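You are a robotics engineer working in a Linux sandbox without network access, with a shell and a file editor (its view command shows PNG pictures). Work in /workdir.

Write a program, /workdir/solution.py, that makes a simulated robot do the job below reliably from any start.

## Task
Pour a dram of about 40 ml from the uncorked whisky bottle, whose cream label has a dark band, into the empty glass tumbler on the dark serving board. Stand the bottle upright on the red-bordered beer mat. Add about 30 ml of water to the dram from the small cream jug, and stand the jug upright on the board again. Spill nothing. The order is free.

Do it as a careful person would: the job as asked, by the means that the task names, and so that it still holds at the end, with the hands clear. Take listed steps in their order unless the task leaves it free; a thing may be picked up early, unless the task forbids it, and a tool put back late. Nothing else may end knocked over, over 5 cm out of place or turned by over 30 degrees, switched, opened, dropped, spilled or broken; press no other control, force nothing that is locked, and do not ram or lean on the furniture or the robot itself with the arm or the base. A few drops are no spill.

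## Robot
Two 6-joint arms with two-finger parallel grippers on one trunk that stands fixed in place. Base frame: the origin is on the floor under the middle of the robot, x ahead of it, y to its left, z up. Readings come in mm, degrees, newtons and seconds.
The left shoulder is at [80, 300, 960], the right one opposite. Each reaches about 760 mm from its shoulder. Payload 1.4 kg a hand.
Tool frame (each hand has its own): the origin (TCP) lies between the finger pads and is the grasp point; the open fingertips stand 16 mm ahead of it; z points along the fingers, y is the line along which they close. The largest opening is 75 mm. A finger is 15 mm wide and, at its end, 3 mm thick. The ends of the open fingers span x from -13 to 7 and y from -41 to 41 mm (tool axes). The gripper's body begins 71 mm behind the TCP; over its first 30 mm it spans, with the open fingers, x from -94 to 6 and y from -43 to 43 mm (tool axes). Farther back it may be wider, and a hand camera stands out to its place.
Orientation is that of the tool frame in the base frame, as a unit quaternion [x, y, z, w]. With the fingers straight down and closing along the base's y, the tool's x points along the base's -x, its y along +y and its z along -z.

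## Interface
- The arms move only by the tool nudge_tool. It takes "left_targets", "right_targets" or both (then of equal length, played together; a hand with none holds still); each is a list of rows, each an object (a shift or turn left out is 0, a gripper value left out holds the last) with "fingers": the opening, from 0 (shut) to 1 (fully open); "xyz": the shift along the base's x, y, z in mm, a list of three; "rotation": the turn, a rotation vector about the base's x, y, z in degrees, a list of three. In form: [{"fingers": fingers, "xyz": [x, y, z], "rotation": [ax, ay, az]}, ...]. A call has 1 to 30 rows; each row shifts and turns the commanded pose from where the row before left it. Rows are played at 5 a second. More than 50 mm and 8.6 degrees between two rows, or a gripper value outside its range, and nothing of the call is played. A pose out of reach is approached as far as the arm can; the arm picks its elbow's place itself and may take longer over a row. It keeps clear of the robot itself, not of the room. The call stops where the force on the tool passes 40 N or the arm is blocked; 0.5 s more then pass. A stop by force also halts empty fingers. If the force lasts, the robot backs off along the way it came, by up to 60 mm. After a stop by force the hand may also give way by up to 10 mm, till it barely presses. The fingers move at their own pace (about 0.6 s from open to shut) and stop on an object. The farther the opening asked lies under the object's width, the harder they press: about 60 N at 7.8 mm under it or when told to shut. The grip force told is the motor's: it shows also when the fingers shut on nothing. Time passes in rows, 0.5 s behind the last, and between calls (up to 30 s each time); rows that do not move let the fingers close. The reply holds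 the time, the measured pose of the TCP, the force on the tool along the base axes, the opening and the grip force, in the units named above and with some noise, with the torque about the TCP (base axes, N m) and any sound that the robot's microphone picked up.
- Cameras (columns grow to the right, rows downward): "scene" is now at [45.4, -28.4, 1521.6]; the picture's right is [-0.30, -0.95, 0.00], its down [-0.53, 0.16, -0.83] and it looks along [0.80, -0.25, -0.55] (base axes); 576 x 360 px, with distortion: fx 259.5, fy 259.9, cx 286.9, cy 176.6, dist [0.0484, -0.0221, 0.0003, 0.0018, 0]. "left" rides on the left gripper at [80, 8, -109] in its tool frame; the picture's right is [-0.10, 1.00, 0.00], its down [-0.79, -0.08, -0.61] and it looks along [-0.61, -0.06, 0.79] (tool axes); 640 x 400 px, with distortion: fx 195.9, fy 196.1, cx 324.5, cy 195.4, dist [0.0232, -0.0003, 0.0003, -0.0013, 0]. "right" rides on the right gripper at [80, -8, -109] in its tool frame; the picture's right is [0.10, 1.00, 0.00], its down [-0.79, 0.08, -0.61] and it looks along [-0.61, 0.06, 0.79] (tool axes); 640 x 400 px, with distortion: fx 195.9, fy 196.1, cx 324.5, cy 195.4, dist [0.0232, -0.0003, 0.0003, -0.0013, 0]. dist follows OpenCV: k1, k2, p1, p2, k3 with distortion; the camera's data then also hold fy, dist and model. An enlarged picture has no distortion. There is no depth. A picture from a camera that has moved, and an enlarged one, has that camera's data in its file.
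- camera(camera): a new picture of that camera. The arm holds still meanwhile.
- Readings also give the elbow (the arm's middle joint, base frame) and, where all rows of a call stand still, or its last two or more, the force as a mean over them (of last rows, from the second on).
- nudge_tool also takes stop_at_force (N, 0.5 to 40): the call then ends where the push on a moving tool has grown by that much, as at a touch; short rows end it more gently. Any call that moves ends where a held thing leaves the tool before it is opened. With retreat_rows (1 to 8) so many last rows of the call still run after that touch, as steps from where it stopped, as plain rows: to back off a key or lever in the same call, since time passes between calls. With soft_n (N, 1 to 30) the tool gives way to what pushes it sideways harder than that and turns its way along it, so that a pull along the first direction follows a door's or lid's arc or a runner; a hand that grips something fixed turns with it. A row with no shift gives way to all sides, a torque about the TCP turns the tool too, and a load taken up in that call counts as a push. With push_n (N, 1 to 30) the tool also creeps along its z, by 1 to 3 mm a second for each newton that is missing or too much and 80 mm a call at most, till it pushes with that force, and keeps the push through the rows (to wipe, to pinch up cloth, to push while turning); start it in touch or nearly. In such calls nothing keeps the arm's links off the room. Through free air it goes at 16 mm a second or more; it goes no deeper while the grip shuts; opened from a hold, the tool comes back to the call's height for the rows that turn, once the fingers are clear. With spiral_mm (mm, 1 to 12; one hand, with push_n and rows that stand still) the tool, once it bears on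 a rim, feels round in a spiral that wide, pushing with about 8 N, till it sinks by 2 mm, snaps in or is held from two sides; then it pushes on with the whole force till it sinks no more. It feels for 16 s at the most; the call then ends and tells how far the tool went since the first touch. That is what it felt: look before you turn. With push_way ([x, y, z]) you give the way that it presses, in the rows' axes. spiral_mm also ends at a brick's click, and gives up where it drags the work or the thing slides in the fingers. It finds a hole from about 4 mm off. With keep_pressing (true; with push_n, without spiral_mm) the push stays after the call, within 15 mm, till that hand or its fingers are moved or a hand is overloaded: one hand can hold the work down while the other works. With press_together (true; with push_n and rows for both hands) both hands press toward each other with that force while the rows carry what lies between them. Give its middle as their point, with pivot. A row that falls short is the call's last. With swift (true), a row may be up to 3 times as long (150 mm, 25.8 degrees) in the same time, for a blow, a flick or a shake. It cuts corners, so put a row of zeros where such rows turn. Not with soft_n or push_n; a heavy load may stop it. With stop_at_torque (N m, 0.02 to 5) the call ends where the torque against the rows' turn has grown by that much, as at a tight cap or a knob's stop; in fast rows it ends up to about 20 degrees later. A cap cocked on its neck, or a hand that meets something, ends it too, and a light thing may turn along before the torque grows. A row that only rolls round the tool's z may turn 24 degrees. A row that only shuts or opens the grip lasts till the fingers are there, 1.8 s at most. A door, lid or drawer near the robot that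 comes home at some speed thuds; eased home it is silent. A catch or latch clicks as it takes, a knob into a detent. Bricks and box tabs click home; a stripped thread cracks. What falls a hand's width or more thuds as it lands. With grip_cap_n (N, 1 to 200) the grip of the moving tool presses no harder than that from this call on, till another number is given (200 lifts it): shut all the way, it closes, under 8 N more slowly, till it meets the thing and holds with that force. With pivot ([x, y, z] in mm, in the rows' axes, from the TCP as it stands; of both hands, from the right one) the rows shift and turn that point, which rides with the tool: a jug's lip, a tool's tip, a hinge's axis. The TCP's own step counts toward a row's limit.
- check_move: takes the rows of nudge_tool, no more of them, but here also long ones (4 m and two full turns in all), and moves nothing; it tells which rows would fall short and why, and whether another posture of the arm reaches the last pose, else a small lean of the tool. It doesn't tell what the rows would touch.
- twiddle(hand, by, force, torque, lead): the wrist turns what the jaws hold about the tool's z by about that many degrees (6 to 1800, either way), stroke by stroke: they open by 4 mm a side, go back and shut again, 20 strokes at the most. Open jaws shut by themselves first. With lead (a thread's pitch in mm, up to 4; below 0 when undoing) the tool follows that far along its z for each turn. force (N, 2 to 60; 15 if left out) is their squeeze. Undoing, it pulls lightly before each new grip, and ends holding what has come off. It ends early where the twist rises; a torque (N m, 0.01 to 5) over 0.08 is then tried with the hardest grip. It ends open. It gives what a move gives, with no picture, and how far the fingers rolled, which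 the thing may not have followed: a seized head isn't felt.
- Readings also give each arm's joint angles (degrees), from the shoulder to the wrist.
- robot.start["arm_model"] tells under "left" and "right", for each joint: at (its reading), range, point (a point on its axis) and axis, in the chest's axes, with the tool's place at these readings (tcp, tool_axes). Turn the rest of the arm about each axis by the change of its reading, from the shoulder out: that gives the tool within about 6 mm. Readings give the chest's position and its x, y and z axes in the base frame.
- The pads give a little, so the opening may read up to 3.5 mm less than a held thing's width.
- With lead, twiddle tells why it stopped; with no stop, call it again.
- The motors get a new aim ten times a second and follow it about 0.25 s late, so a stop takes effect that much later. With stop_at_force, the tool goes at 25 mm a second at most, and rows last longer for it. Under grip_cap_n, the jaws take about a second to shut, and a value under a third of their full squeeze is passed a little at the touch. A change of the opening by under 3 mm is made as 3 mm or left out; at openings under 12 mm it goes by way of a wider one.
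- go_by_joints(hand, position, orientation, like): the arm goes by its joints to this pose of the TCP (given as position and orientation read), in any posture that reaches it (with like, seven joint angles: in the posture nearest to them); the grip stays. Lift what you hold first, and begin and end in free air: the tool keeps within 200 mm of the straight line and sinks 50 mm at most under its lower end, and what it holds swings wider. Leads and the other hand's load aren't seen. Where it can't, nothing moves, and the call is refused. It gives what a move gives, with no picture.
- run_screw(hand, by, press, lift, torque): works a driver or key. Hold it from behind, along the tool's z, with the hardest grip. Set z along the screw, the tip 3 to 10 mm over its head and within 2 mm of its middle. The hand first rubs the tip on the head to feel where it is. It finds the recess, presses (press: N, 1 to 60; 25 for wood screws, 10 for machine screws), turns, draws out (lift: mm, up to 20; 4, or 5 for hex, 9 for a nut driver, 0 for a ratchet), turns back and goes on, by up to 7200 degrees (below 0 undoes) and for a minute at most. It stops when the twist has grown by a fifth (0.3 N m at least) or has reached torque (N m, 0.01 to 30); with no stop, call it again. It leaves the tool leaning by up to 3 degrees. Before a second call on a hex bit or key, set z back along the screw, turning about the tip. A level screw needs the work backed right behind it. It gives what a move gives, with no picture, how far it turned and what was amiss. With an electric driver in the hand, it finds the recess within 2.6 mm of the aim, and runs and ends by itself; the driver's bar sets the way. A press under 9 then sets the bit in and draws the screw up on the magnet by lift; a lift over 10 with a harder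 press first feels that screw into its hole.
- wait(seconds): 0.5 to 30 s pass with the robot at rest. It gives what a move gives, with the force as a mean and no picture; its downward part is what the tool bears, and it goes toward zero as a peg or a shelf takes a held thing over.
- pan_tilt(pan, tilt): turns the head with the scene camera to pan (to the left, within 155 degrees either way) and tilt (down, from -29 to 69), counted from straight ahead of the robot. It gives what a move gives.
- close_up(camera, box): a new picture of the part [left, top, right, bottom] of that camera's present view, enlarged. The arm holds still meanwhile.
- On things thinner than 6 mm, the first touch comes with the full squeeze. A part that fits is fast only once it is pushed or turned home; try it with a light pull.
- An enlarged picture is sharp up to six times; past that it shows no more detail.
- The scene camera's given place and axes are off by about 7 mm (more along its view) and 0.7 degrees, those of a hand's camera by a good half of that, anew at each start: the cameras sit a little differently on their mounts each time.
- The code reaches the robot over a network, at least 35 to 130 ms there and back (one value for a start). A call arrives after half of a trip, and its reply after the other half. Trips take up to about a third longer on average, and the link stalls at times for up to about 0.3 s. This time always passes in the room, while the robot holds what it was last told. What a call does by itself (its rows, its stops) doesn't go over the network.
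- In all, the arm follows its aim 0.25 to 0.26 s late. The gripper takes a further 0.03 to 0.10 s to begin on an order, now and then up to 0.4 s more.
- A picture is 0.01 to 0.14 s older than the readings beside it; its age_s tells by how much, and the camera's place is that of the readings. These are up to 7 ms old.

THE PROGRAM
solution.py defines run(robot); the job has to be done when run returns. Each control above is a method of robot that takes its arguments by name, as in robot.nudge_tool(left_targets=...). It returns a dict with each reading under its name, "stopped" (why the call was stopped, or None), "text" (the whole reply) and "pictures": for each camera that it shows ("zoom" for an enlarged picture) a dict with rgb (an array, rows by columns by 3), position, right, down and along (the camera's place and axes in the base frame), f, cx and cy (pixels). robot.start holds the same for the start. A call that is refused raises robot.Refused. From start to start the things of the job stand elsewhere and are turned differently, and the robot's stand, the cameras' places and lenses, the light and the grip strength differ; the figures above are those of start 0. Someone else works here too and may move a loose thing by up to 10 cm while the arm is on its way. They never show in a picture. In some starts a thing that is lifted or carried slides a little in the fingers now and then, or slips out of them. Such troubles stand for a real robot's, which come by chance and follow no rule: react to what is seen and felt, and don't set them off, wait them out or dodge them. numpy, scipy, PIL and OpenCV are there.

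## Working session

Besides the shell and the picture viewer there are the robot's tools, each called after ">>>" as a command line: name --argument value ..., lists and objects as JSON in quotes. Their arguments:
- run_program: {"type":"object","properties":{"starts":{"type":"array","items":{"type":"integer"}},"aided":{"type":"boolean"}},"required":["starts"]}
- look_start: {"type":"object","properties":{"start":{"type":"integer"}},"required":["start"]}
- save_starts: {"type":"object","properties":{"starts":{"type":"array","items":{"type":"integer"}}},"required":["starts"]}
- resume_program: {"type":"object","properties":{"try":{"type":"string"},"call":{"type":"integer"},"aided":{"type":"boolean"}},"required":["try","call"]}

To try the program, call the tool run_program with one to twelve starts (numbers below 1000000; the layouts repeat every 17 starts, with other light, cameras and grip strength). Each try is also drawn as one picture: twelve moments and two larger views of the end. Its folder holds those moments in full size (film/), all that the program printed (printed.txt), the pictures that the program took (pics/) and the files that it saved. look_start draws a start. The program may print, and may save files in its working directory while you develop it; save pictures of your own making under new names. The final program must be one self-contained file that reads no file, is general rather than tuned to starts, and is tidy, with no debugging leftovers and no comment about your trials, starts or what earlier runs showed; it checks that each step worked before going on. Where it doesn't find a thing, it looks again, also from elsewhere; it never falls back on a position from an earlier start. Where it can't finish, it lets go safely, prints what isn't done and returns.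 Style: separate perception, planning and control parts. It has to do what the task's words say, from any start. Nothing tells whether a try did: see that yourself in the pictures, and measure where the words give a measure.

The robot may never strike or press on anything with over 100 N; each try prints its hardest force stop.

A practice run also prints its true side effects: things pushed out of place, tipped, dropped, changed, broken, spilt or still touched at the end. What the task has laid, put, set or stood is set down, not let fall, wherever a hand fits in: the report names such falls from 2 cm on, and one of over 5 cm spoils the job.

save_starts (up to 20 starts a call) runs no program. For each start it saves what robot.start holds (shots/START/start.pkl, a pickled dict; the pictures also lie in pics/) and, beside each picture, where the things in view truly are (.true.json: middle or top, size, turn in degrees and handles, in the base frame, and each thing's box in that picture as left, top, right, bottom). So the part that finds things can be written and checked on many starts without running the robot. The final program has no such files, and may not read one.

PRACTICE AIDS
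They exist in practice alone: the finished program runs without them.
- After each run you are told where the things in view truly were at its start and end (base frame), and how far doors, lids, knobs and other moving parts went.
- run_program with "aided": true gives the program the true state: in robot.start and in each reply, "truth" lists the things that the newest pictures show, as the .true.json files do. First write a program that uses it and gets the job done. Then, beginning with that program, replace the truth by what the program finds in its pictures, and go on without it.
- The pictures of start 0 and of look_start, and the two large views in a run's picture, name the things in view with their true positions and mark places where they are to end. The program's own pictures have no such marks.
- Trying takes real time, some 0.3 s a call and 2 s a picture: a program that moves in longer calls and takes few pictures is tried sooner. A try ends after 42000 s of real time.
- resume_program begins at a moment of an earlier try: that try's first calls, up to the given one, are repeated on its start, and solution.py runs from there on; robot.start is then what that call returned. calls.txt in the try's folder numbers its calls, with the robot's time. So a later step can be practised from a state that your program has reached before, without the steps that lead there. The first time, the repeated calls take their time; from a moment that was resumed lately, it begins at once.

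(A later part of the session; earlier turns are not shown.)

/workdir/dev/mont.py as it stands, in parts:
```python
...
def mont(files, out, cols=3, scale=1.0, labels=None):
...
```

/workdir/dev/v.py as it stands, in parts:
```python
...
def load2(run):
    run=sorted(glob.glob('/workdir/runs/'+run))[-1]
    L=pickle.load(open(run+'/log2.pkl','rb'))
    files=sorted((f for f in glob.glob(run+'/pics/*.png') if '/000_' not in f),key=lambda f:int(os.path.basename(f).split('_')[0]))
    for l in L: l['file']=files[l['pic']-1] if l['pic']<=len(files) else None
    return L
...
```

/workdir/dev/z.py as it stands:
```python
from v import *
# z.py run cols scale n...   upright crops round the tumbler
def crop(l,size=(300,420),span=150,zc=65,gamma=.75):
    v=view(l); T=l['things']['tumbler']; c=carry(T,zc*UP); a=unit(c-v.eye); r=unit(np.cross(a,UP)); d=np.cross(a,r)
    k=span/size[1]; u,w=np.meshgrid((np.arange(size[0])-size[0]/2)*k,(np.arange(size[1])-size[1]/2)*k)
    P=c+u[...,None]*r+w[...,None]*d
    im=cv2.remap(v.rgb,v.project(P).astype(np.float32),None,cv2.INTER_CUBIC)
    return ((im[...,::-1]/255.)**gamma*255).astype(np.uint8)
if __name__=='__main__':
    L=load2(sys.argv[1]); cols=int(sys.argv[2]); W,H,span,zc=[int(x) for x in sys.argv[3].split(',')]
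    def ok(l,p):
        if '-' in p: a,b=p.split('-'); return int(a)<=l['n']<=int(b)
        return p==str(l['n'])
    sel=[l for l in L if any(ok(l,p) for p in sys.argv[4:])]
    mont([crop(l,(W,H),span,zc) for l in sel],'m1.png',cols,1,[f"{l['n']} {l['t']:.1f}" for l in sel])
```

```bash
cd /workdir && cat > dev/last.py <<'E'
from z import *
# last.py GLOB which(0 whisky,1 water): last gauge frame of each run, with the read level drawn
ims=[];labs=[]
for d in sorted(glob.glob('/workdir/runs/'+sys.argv[1])):
    L=load2(os.path.basename(d)); R=[l for l in L if l['tag'].endswith('_ring')]
    held=lambda l:[h['held'] for h in pickle.loads(l['world'])['hands'].values() if h['held']]
    R=[l for l in R if held(l)==[('bottle','jug')[int(sys.argv[2])]]]
    if not R: continue
    ims.append(crop(R[-1],(380,380),135,38)); labs.append(d[-4:])
mont(ims,'/workdir/m1.png',4,1,labs)
E
cd dev && python3 last.py '024_*' 1
```

```text
(no output)
```

View /workdir/m1.png

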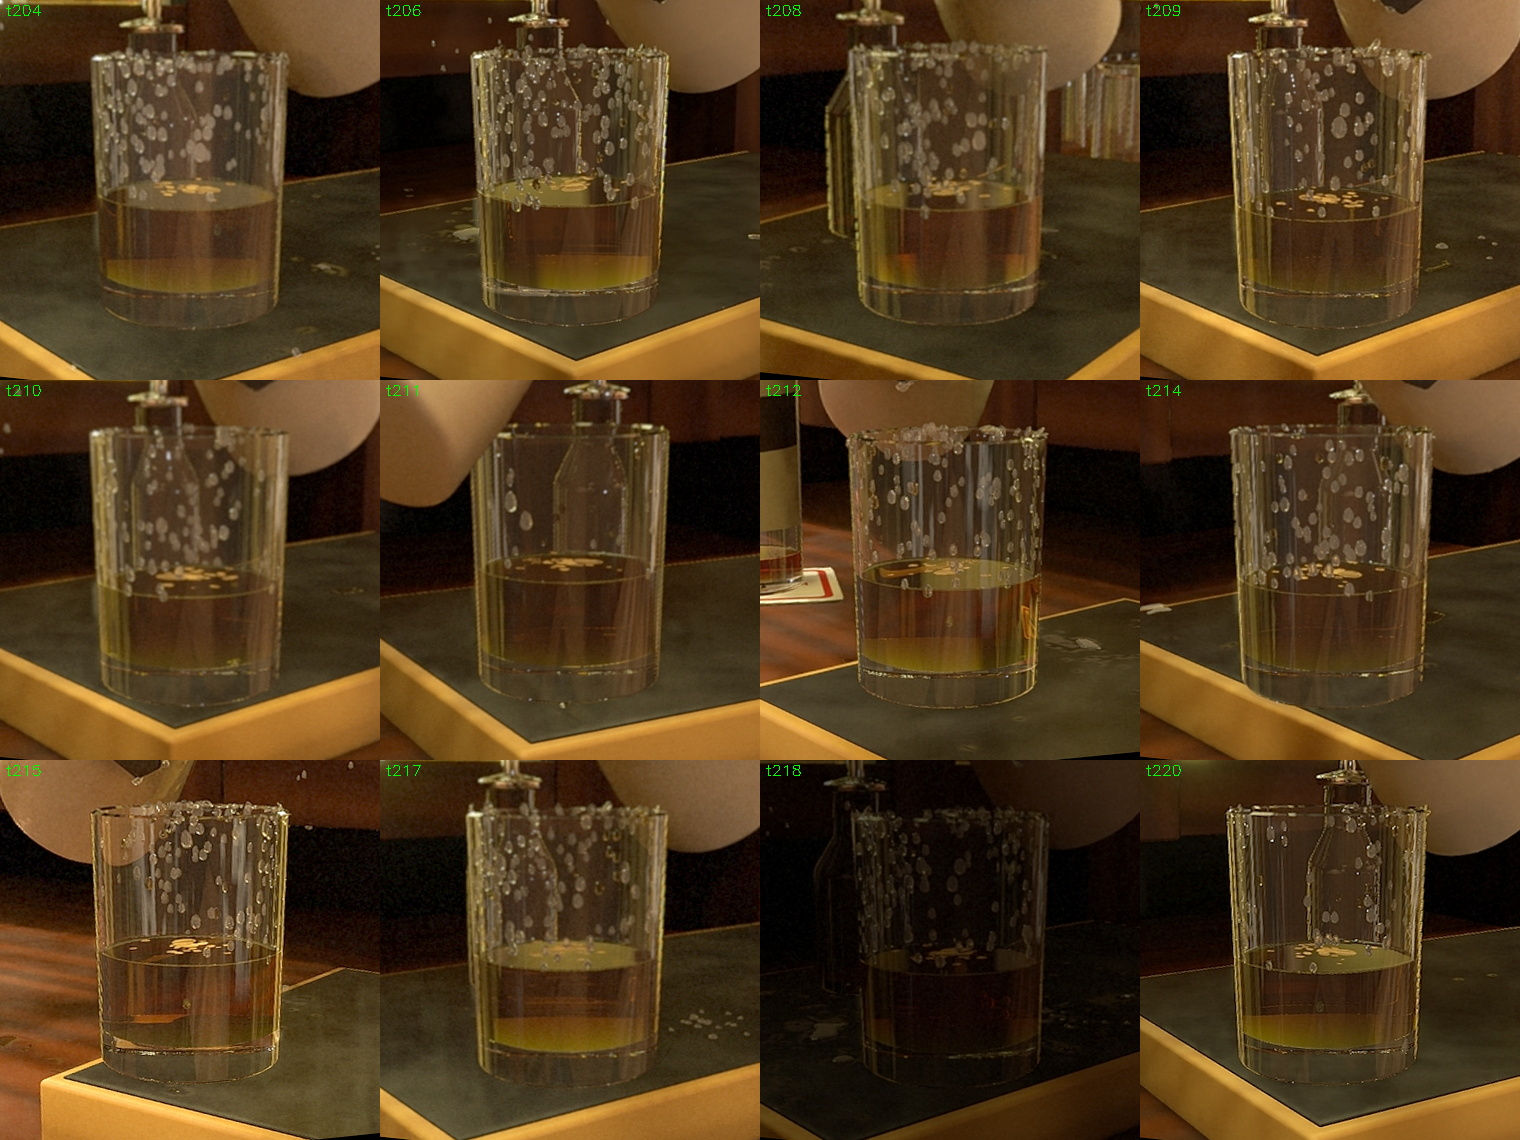

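```bash
cd /workdir && for d in runs/024_*; do echo ${d: -3} $(grep -E " take jug" $d/trace.txt | tail -1 | sed 's/.*take jug//; s/\[.*\]//; s/dt.*//') $(grep -E "[0-9] pour " $d/trace.txt | tail -1 | sed 's/.*float64//; s/array.*//'); done; cat > dev/tips.py <<'E'
from z import *
ims=[];labs=[]
for n in sys.argv[2:]:
    d=sorted(glob.glob('/workdir/runs/'+sys.argv[1]+n))[-1]
    L=load2(os.path.basename(d)); byn={l['n']:l for l in L}
    calm=[(int(x.split()[0]),float(x.split()[3])) for x in open(d+'/trace.txt') if ' calm ' in x]
    for k,v in calm[-4:]:
        ims.append(crop(byn[k],(200,270),150,62,.65)); labs.append(f'{n} {v:.0f}')
mont(ims,'/workdir/m1.png',8,1,labs)
E
cd dev && python3 tips.py '024_*' 204 206 209 212 214 215 217 208
```

```text
204 right h9 p20 d 22 (90.0), -18,
206 right h21 p20 d 22 (102.0), -26,
208 right h24 p30 d 29 (102.0), -18,
209 right h22 p20 d 29 (108.0), -26,
210 right h49 p20 d 29 (114.0), -26,
211 right h-52 p40 d -43 (288.0), 10,
212 left h-15 p20 d -29 (246.0), 26,
214 right h14 p20 d 29 (90.0), -18,
215 left h-17 p20 d -29 (252.0), 26,
217 right h16 p20 d 22 (108.0), -26,
218 right h19 p20 d 29 (108.0), -26,
220 right h-15 p20 d 29 (108.0), -18,
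```

View /workdir/m1.png

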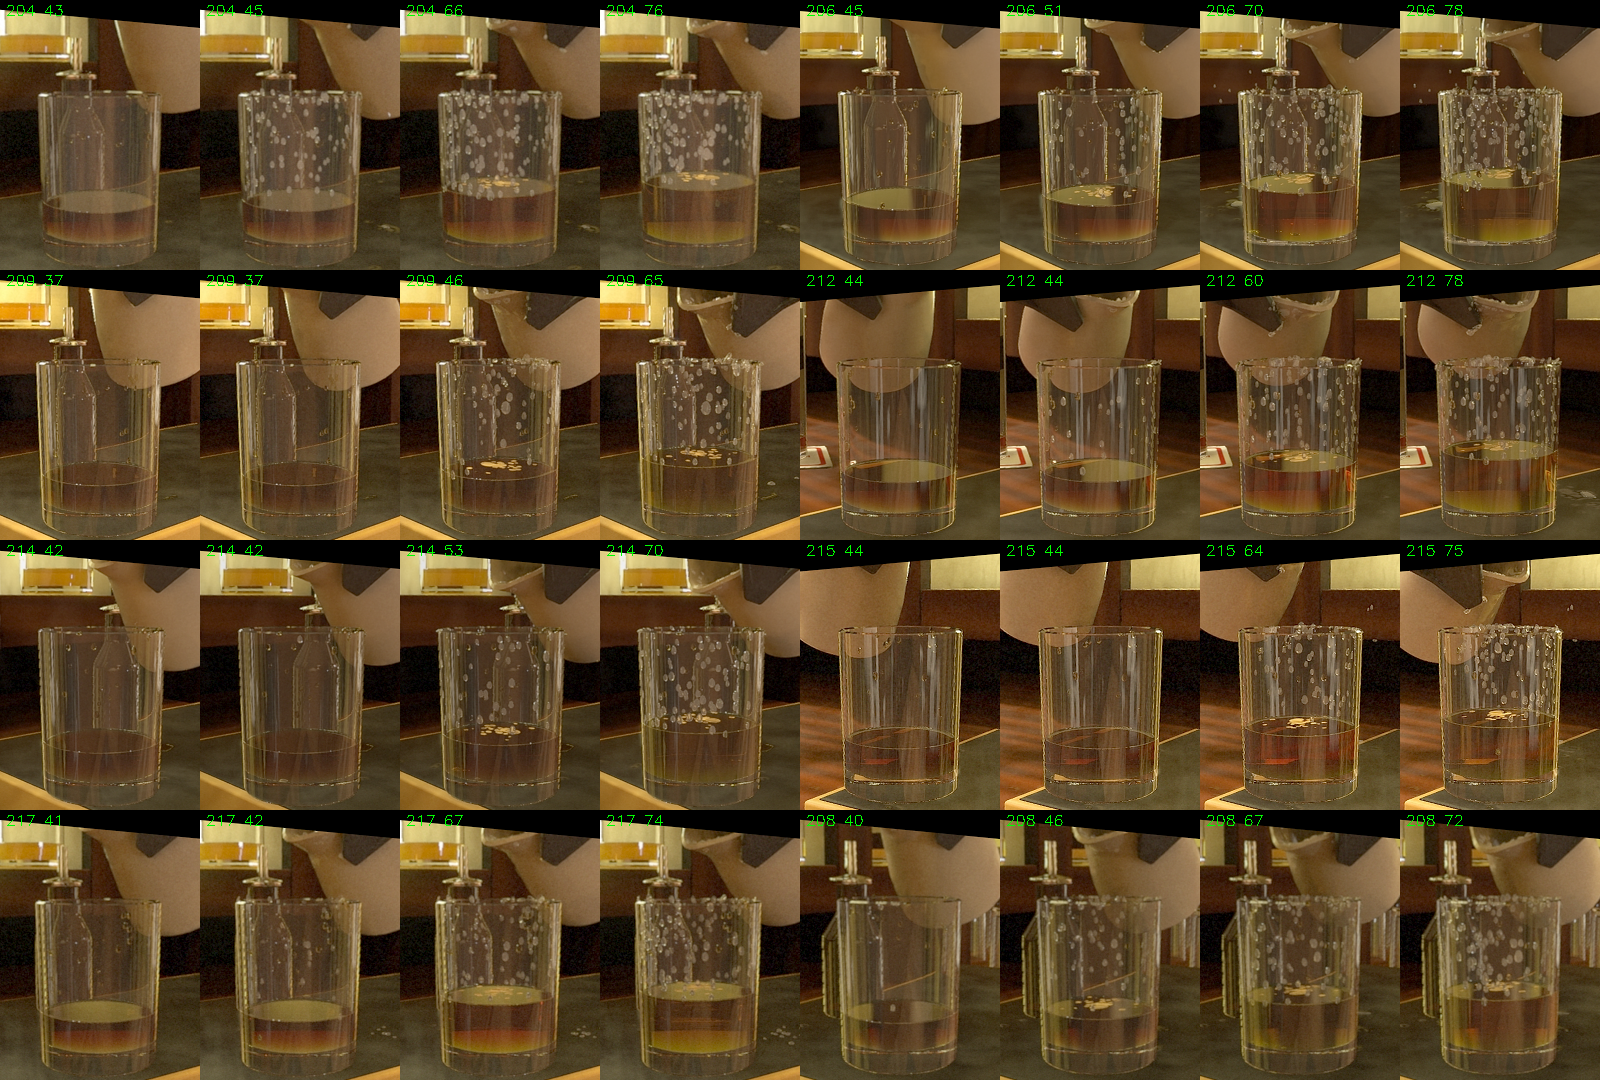

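```bash
cd /workdir/dev && cat > /tmp/t.py <<'E'
import sys; sys.path.insert(0,'/workdir/dev')
from z import *
ims=[];labs=[]
for n in '204 206 209 210 211 212 214 215 217 220 208 218'.split():
    d=sorted(glob.glob('/workdir/runs/024_*'+n))[-1]
    L=load2(os.path.basename(d)); byn={l['n']:l for l in L}
    calm=[(int(x.split()[0]),float(x.split()[3])) for x in open(d+'/trace.txt') if ' calm ' in x]
    ims.append(crop(byn[calm[-1][0]],(400,330),90,110,.55)); labs.append(n)
mont(ims,'/workdir/m1.png',4,1,labs)
E
python3 /tmp/t.py
```

```text
(no output)
```

View /workdir/m1.png

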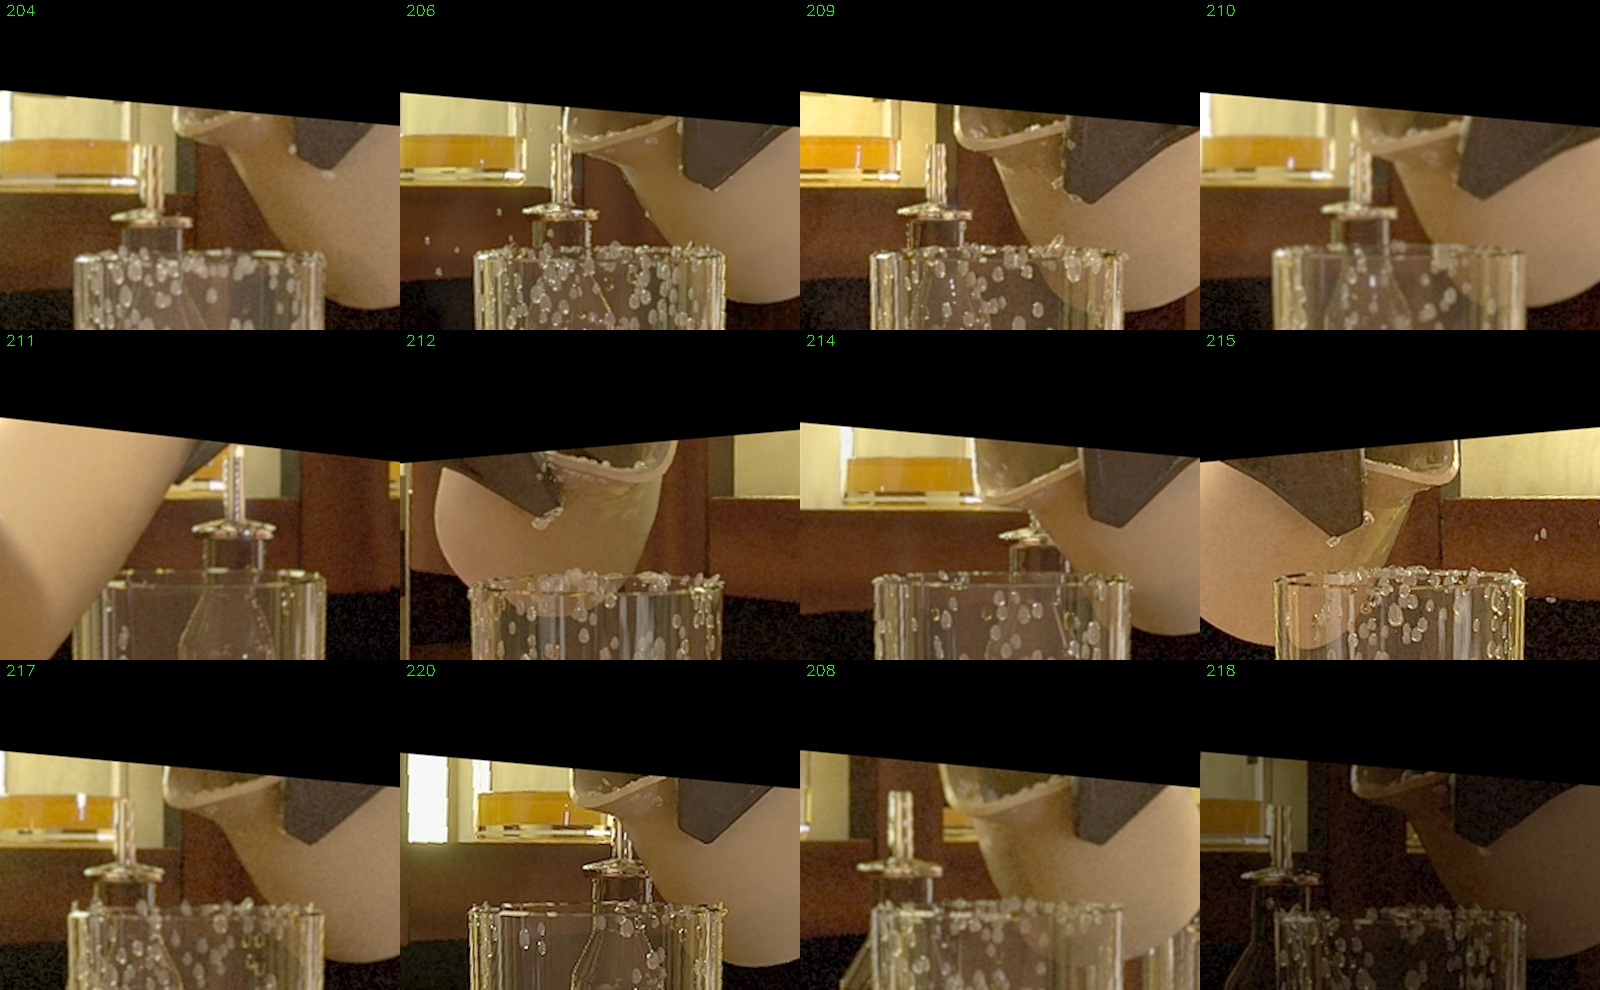

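```bash
cd /workdir/dev && cat > pud.py <<'E'
from z import *
ims=[];labs=[]
for g in sys.argv[1:]:
  for d in sorted(glob.glob('/workdir/runs/'+g)):
    L=load2(os.path.basename(d))
    held=lambda l:[h['held'] for h in pickle.loads(l['world'])['hands'].values() if h['held']]
    R=[l for l in L if 'pour' in l['tag'] and held(l)==['jug'] and l['cam']!='scene' and not any(t in l['tag'] for t in('track','confirm','locate'))]
    if not R: continue
    ims.append(crop(R[-1],(400,170),85,10,.6)); labs.append(d[-4:])
mont(ims,'/workdir/m1.png',4,1,labs)
E
python3 pud.py '020_*' '024_*'
```

```text
(no output)
```

View /workdir/m1.png

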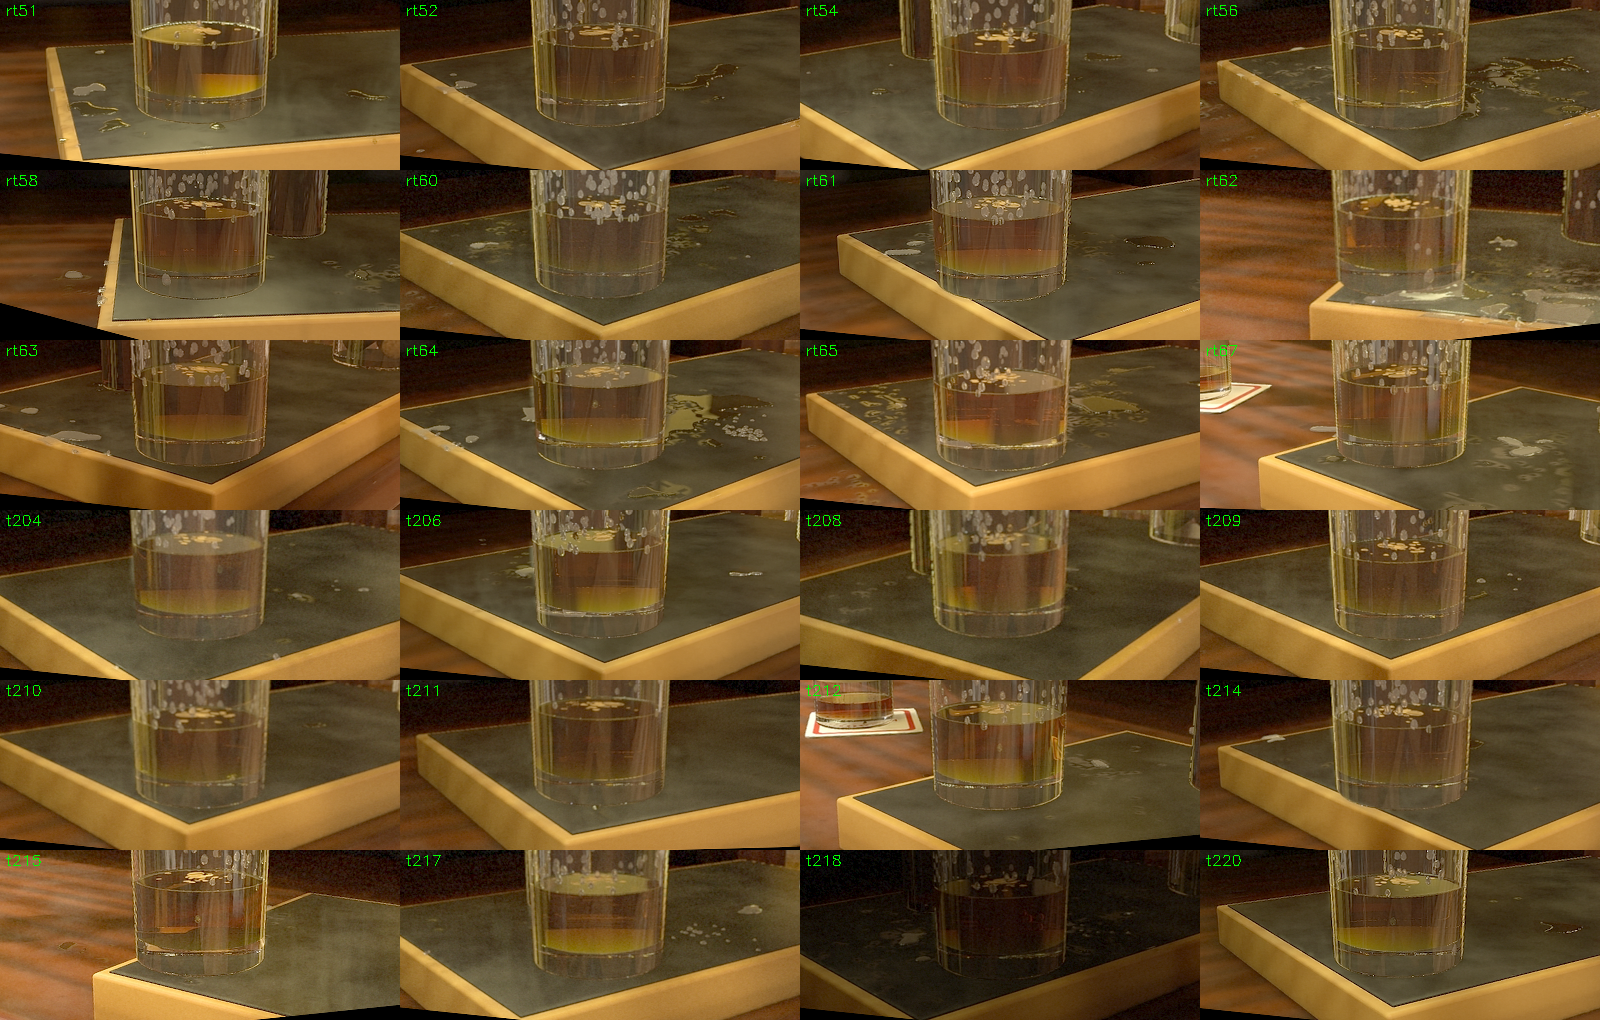

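```bash
cd /workdir && grep -E "mat|bottle| stand " runs/024_start208/trace.txt | awk '$1<12 || ($1>=165 && $1<=190)' | cut -c1-170; for d in runs/024_*; do echo ${d: -3} $(grep -m1 "search mat" $d/trace.txt | cut -c22-45) $(grep -m1 -E "[0-9] stand " $d/trace.txt | cut -c17-45) $(grep -m1 "fit mat" $d/trace.txt | cut -c19-90); done
```

```text
  8   10.1 search bottle [584.   80.5 903. ] y1 l0.0 0.55 1.00 dt 0.67
  8   10.1 search mat [553.5 202.1 903. ] y28 l0.0 0.92 1.00 dt 0.94
 10   10.1 take bottle left [ 587.6   78.8 1040.7] h-26 p4 d -90  dt 1.83
173  172.7 stand [553.5 202.1 905. ] y-100 l0.0 dt 0.01
175  179.1 locate left [ 4.5 -1.6 -1.9 -0.4 -0.9  0.1] err [ 0.1 -0.6  1.2 -1.4 -2.1  0.6 18.4  0.4 -2.6  0.1] w/ bottle dt 0.13
178  179.1 fit bottle [ 7.3  6.7  0.4 -0.9 -0.6  0.7] score 0.47 [('s', 0.46, 0.79), ('l', 0.38, 0.28), ('r', 0.51, 0.65)] dt 0.32
178  179.1 fit bottle [ 7.2  6.7  0.4 -0.9 -0.6  0.7] score 0.47 [('s', 0.46, 0.79), ('l', 0.38, 0.28), ('r', 0.51, 0.65)] dt 0.20
178  179.1 fit bottle [ 6.4  5.9 10.5 -1.3 -0.3  0.4] score 0.45 [('s', 0.51, 0.79), ('l', 0.39, 0.27), ('r', 0.39, 0.64)] dt 0.19
178  179.1 fit bottle [ 8.6  6.9  4.  -0.7 -1.3  1.4] score 0.29 [('s', 0.31, 0.77), ('l', 0.35, 0.34), ('r', 0.22, 0.74)] dt 0.21
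178  179.1 fit bottle [ 3.9  4.2  2.7 -1.8  1.5 -0.4] score 0.31 [('s', 0.28, 0.8), ('l', 0.43, 0.49), ('r', 0.27, 0.66)] dt 0.21
179  179.1 fit mat [-0.4 -0.4  0.   0.   0.   0.1] score 0.89 [('s', 0.89, 0.77)] dt 0.11
204 [683.3 162.6 903. ] y25 [683.3 162.6 905. ] y-100 l0 [-0.3 0. 0. 0. 0. 0.3] score 0.90 [('s', 0.9, 0.5)] dt 0.09
206 [513.1 262.3 903. ] y15 [513.1 262.3 905. ] y-100 l0 [-0.5 -0.3 0. 0. 0. -0. ] score 0.91 [('s', 0.91, 0.71)] dt 0.10
208 [553.5 202.1 903. ] y28 [553.5 202.1 905. ] y-100 l0 [-0.4 -0.4 0. 0. 0. 0.1] score 0.89 [('s', 0.89, 0.77)] dt 0.11
209 [567.7 216.3 903. ] y-1 [567.7 216.3 905. ] y-100 l0 [-0.3 -0.2 0. 0. 0. 0.1] score 0.91 [('s', 0.91, 0.59)] dt 0.13
210 [718.7 220.7 903. ] y44 [718.7 220.7 905. ] y-100 l0 [-0.3 -0.3 0. 0. 0. 0.2] score 0.92 [('s', 0.92, 0.63)] dt 0.11
211 [630.1 138.6 903. ] y10 [630.1 138.6 905. ] y-107 l0 [-0.6 -0.6 0. 0. 0. 0.2] score 0.93 [('s', 0.93, 0.6)] dt 0.11
212 [631.9 234.7 903. ] y-2 [631.9 234.7 905. ] y-100 l0 [-0.7 -0.1 0. 0. 0. -0.1] score 0.90 [('s', 0.9, 0.62)] dt 0.13
214 [765. 109.5 903. ] y14 [765. 109.5 905. ] y-100 l0 [-0.1 -0.4 0. 0. 0. 0.1] score 0.90 [('s', 0.9, 0.41)] dt 0.11
215 [557.6 278.4 903. ] y-2 [557.6 278.4 905. ] y-93 l0. [-0.5 -0.3 0. 0. 0. -0.1] score 0.91 [('s', 0.91, 0.65)] dt 0.11
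217 [644. 212.2 903. ] y-2 [644. 212.2 905. ] y-100 l0 [-0.5 -0.1 0. 0. 0. -0.3] score 0.91 [('s', 0.91, 0.6)] dt 0.11
218 [723.4 295.1 903. ] y-4 [723.4 295.1 905. ] y-100 l0 [-0.4 -0. 0. 0. 0. 0.2] score 0.92 [('s', 0.92, 0.59)] dt 0.11
220 [597.3 267.2 903. ] y33 [597.3 267.2 905. ] y-100 l0 [-0.5 -0.2 0. 0. 0. 0.1] score 0.88 [('s', 0.88, 0.77)] dt 0.11
```

```bash
cd /workdir && awk '$1>=165 && $1<=197' runs/024_start208/trace.txt | grep -E "follow|locate|search (bottle|mat)|route" | cut -c1-170; for d in runs/024_*; do n=$(grep -m1 "fit mat" $d/trace.txt | awk '{print $1-1}'); echo ${d: -3} $(awk -v n=$n '$1==n' $d/trace.txt | grep -m1 "fit bottle" | cut -c22-135); done
```

```text
172  168.8   follow left 12 [ 612.    55.7 1031.7] miss [-0.1  1.4 -2.5  0.3  0.3  0.4] bias [-0.1  0.2  0.  -0.3  0.2 -0.1] w 5.52 o 62.90
172  168.8 route right [ 300. -360. 1080.] [ 300. -360. 1080.] dt 0.17
173  172.7   follow right 14 [ 300. -360. 1080.] miss [ 2.7  0.8 -0.1  0.  -0.   0.1] bias [ 0.5  0.2  0.3 -0.4 -0.2  0.3] w 0.00 o 75.00
173  172.7 route left [ 553.  205. 1108.] [ 553.  205. 1068.] dt 0.23
174  179.1   follow left 26 [ 553.3  204.8 1068.4] miss [-0.1  0.4  3.1  0.3 -0.4  0.1] bias [-0.1 -0.  -0.1 -0.1  0.3  0.1] w 5.52 o 62.90
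175  179.1 locate left [ 4.5 -1.6 -1.9 -0.4 -0.9  0.1] err [ 0.1 -0.6  1.2 -1.4 -2.1  0.6 18.4  0.4 -2.6  0.1] w/ bottle dt 0.13
180  183.1   follow left 6 [ 547.   195.6 1051.1] miss [ 0.3 -0.8  3.6  0.  -0.8 -0.1] bias [-0.2 -0.2 -0.1 -0.7  0.4  0.3] w 5.52 o 62.90
181  184.5   follow left 2 [ 547.   195.6 1051.1] miss [-1.4  2.1 -4.4  0.1  0.7  0.2] bias [-0.  -0.2  0.3 -0.4  0.3  0.3] w 5.52 o 62.90
182  185.9   follow left 2 [ 547.   195.6 1051.1] miss [ 0.5 -0.9  2.  -0.2 -0.3 -0.2] bias [-0.1 -0.2  0.1 -0.6  0.2  0.2] w 5.52 o 62.90
183  187.2   follow left 2 [ 547.   195.6 1051.1] miss [-0.2  0.1 -0.2 -0.   0.2 -0.1] bias [ 0.  -0.3  0.1 -0.4  0.1  0.2] w 5.52 o 62.90
184  189.0   follow left 6 [ 547.   195.6 1043.1] miss [-0.2 -0.7  4.3  0.2 -0.1 -0.2] bias [ 0.  -0.3  0.1 -0.4  0.1  0.2] w 5.52 o 62.90
185  191.5   follow left 8 [ 547.   195.6 1041.6] miss [-0.7  0.7 -0.2 -0.   0.2  0.1] bias [ 0.  -0.2  0.1 -0.1  0.1  0. ] w 0.00 o 62.90
186  192.3   follow left 1 [ 546.3  196.4 1041.4] miss [-0.1  0.1  0.4 -0.  -0.  -0.2] bias [ 0.  -0.2  0.1  0.2  0.1 -0.2] w 0.00 o 62.90
188  197.2   follow left 12 [ 464.4  218.7 1048.6] miss [-0.1 -0.3  0.9  0.2 -0.  -0.2] bias [ 0.1 -0.3 -0.1  0.4 -0.1  0.1] w 0.00 o 74.90
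188  197.2 route left [ 300.  360. 1080.] [ 300.  360. 1080.] dt 0.09
189  200.9   follow left 13 [ 300.  360. 1080.] miss [ 2.6  0.8 -0.2  0.1  0.5  0.1] bias [-0.2  0.4 -0.6  0.5  0.3 -0.2] w 0.00 o 74.90
193  200.9 search bottle [543.4 202.  903. ] y1 l0.0 0.53 1.00 dt 0.51
193  200.9 search mat [552.9 201.8 903. ] y28 l0.0 0.86 0.70 dt 0.80
194  200.9 locate left [-0.3  4.2  1.2 -0.6  0.1  0. ] err [ 0.1 -0.1  1.  -1.4 -2.6  0.4 16.2  4.9 -1.1  0. ] w/ None dt 0.30
195  200.9 locate right [-0.7  1.2  0.6  0.1  0.1  0.3] err [-0.4  0.7  0.1  3.  -0.7 -3.3 22.4  2.9 -3.2  0.1] w/ None dt 0.32
195  200.9 route right [ 497. -230. 1042.] [ 497. -230. 1042.] dt 0.13
196  210.6   follow right 8 [ 424.1 -277.7 1056.7] miss [-2.8 -2.5  2.2 -0.2 -0.1 -0.3] bias [ 0.1 -0.3  0.3  0.1 -0.2  0.1] w 0.00 o 75.00
197  210.6 locate right [ 1.2 -1.1  1.9  0.3 -0.1 -0.2] err [-0.4  0.6 -0.1  3.1 -0.7 -2.9 23.6  1.5 -3.   0.1] w/ None dt 0.33
204 [-0.6 0.4 1.9 -0.6 -0.6 -1. ] score 0.54 [('s', 0.58, 0.71), ('l', 0.52, 0.24), ('r', 0.34, 0.15)] dt 0.26
206 [-7.1 -3.5 -6.4 -0.9 0.3 4. ] score 0.47 [('s', 0.34, 0.8), ('l', 0.37, 0.17), ('r', 0.63, 0.86)] dt 0.33
208 [ 7.3 6.7 0.4 -0.9 -0.6 0.7] score 0.47 [('s', 0.46, 0.79), ('l', 0.38, 0.28), ('r', 0.51, 0.65)] dt 0.32
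209 [-6.1 1.6 1. -0.7 -0.1 -2.2] score 0.51 [('s', 0.54, 0.78), ('l', 0.51, 0.18), ('r', 0.47, 0.6)] dt 0.32
210 [ 0.6 -1.5 -7.5 -1. -0.6 2.5] score 0.48 [('s', 0.52, 0.83), ('l', 0.46, 0.25), ('r', 0.26, 0.13)] dt 0.29
211 [-0.8 0.3 -1.6 -0.4 0.2 -1. ] score 0.52 [('s', 0.59, 0.76), ('l', 0.42, 0.26), ('r', 0.38, 0.29)] dt 0.28
212 [ 7.2 3.2 -1.9 -1.3 -0.2 -0.2] score 0.48 [('s', 0.58, 0.8), ('l', 0.28, 0.28), ('r', 0.41, 0.37)] dt 0.29
214 [ 0. -0.9 2.8 -1.3 -0.2 -0.6] score 0.59 [('s', 0.64, 0.63), ('l', 0.45, 0.26), ('r', 0.14, 0.0)] dt 0.21
215 [-6. 3.3 3.4 -0. -0.7 -2.2] score 0.50 [('s', 0.63, 0.79), ('l', 0.42, 0.18), ('r', 0.38, 0.79)] dt 0.31
217 [-1.5 1.1 1.7 -0.6 0. -1.8] score 0.46 [('s', 0.56, 0.8), ('l', 0.52, 0.24), ('r', 0.11, 0.3)] dt 0.26
218 [-0.9 6.1 3.9 -0.1 0.9 5. ] score 0.48 [('s', 0.61, 0.78), ('l', 0.22, 0.28), ('r', 0.29, 0.18)] dt 0.26
220 [ 0.5 2.1 0.2 -1. 0.1 -0.3] score 0.49 [('s', 0.61, 0.8), ('l', 0.43, 0.21), ('r', 0.29, 0.46)] dt 0.28
```

```bash
cd /workdir && sed -n '/^def climb/,$p' src/c_view.py
```

```text
def climb(score, spread, rounds=14, count=240):
    """Maximise score(candidates, width) about zero by the cross-entropy method.

    width falls from 1 towards 0 as the search narrows.
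    """
    random = np.random.default_rng(1)
    spread = np.asarray(spread, float)
    middle, cover = np.zeros(len(spread)), np.eye(len(spread))
    for k in range(rounds):
        tries = random.multivariate_normal(middle, cover, count * (3 if k == 0 else 1))
        tries[0] = middle
        best = tries[np.argsort(-score(tries * spread, 0.7 ** k))[:count // 10]]
        cover = 0.25 * cover + 0.75 * (best - middle).T @ (best - middle) / len(best)
        middle = best.mean(0)
    return middle * spread


@dataclass
class Fit:
    pose: np.ndarray
    score: float        # how well the shown edges match, up to 1
    share: float        # of the outline that is shown, summed over the views


def fit(views, name, guess, spread, pull=0.002):
    """The pose near guess at which a thing fits the views best.

    spread gives the expected error: three shifts, and three turns about the thing's middle.
    """
    spread = np.asarray(spread, float)
    about = carry(guess, KINDS[name].height / 2 * UP)
    found = np.zeros(6)
    for part in (1.0, 0.2):
        shown = [(v, *shown_outline(v, name, nudged(guess, found, about))) for v in views]
        shown = [entry for entry in shown if entry[2] > 0.08]
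        if not shown:
            return Fit(guess, 0.0, 0.0)

        def agreement(steps, blur):
            poses = nudged(guess, found + steps, about)
            return np.hstack([v.match(o, poses, blur) for v, o, _ in shown]).mean(1)

        def score(steps, width):
            far = (((found + steps) / np.maximum(spread, 1e-6)) ** 2).sum(1)
            return agreement(steps, 0.4 * width * part * spread[:3].max()) - pull * far

        found = found + climb(score, spread * part, rounds=10)
    return Fit(nudged(guess, found, about), agreement(np.zeros(6), 0.3)[0],
               sum(entry[2] for entry in shown))


def search(view, name, places, yaws=(0.0,), grid=5.0):
    """The best fit of a standing thing among grid places."""
    cells = np.unique(np.floor(places[:, :2] / 60), axis=0, return_inverse=True)[1].ravel()
    leads = []
    for cell in range(cells.max() + 1):
        here = places[cells == cell]
        best = []
        for yaw in yaws:
            outline = outline_in(view, name, standing(here.mean(0), yaw))[::2]
            poses = standing(here, yaw)
            scores = view.match(outline, poses, 0.35 * grid).mean(1)
            best.append((scores.max(), poses[scores.argmax()]))
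        leads.append(max(best, key=lambda lead: lead[0]))
    leads.sort(key=lambda lead: -lead[0])
    spread = (0.6 * grid, 0.6 * grid, 0, 0, 0, 0.5 * (yaws[1] - yaws[0]) if len(yaws) > 1 else 0)
    fits = [fit([view], name, lead, spread) for _, lead in leads[:4]]
    return max(fits, key=lambda f: f.score * np.sqrt(f.share))


def stitch(tiles):
    """One view made of several that were taken from the same place."""
    first = tiles[0]
    frame = np.array([(0, 0), (1, 0), (1, 1), (0, 1)], np.float32)
    corners = np.array([first.project(t.eye + 500 * t.rays(frame * t.size)) for t in tiles])
    origin = np.floor(corners.min((0, 1)))
    size = tuple((corners.max((0, 1)) - origin).astype(int).tolist())
    total = 0.0
    for tile, quad in zip(tiles, corners - origin):
        feather = np.outer(*(np.bartlett(n + 2)[1:-1] for n in tile.size[::-1]))[..., None]
        layer = np.dstack([tile.rgb * feather, feather]).astype(np.float32)
        warp = cv2.getPerspectiveTransform((frame * tile.size).astype(np.float32),
                                           quad.astype(np.float32))
        total = total + cv2.warpPerspective(layer, warp, size)
    rgb = total[..., :3] / np.maximum(total[..., 3:], 1e-9)
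    return View(rgb, first.camera, first.focal, first.centre - origin)


def grid_on(frame, x_span, y_span, z, step=5.0):
    """Places on a level grid laid out in the frame of a standing thing."""
    x, y = np.meshgrid(np.arange(*x_span, step), np.arange(*y_span, step))
    places = carry(frame, np.stack([x.ravel(), y.ravel(), 0 * x.ravel()], 1))
    places[:, 2] = z
    return places


def square_up(view, room_yaw, span):
    """The turn of the camera that makes the room's straight edges level or plumb.

    Gives the turn (a rotation vector) and its information matrix, in degrees.
    """
    grey = (np.sqrt(view.rgb.mean(2) / 255) * 255).astype(np.uint8)
    found = cv2.createLineSegmentDetector(cv2.LSD_REFINE_STD, 0.8, 0.6, 1.2).detect(grey)[0]
    if found is None:
        return np.zeros(3), np.zeros((3, 3))
    ends = found.reshape(-1, 2, 2)
    size = length(ends[:, 0] - ends[:, 1])
    keep = (size > 15) & (sample(view.free, ends.mean(1)[None])[0] > 0.5)
    if keep.sum() < 12:
        return np.zeros(3), np.zeros((3, 3))
    rays, size = view.rays(ends[keep]), size[keep]
    normals = unit(np.cross(rays[:, 0], rays[:, 1]))
    room = turn(room_yaw * UP)
    lever = np.sqrt(1.001 - (unit(rays.sum(1)) @ room) ** 2)
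    steps = [np.arange(-s, s + 0.1, 1.25) if s > 1 else [0.0] for s in span]
    tries = turn(np.stack(np.meshgrid(*steps), -1).reshape(-1, 3))
    misses = (np.abs(normals @ np.swapaxes(tries, 1, 2) @ room) / lever).min(2)
    spin = tries[(np.exp(-(misses / 0.022) ** 2) @ np.minimum(size, 100)).argmax()]
    noise, each = 0.35 / size + 0.002, np.arange(len(size))
    for _ in range(12):
        turned = normals @ spin.T
        misses = turned @ room / lever
        axis = np.abs(misses).argmin(1)
        miss = misses[each, axis]
        slope = np.radians(np.cross(turned, room.T[axis])) / lever[each, axis][:, None]
        weighted = slope.T / (noise * (1 + (miss / (2 * noise)) ** 2)) ** 2
        spin = turn(-np.linalg.solve(weighted @ slope + 0.03 * np.eye(3), weighted @ miss)) @ spin
    return turn_of(spin), weighted @ slope
```

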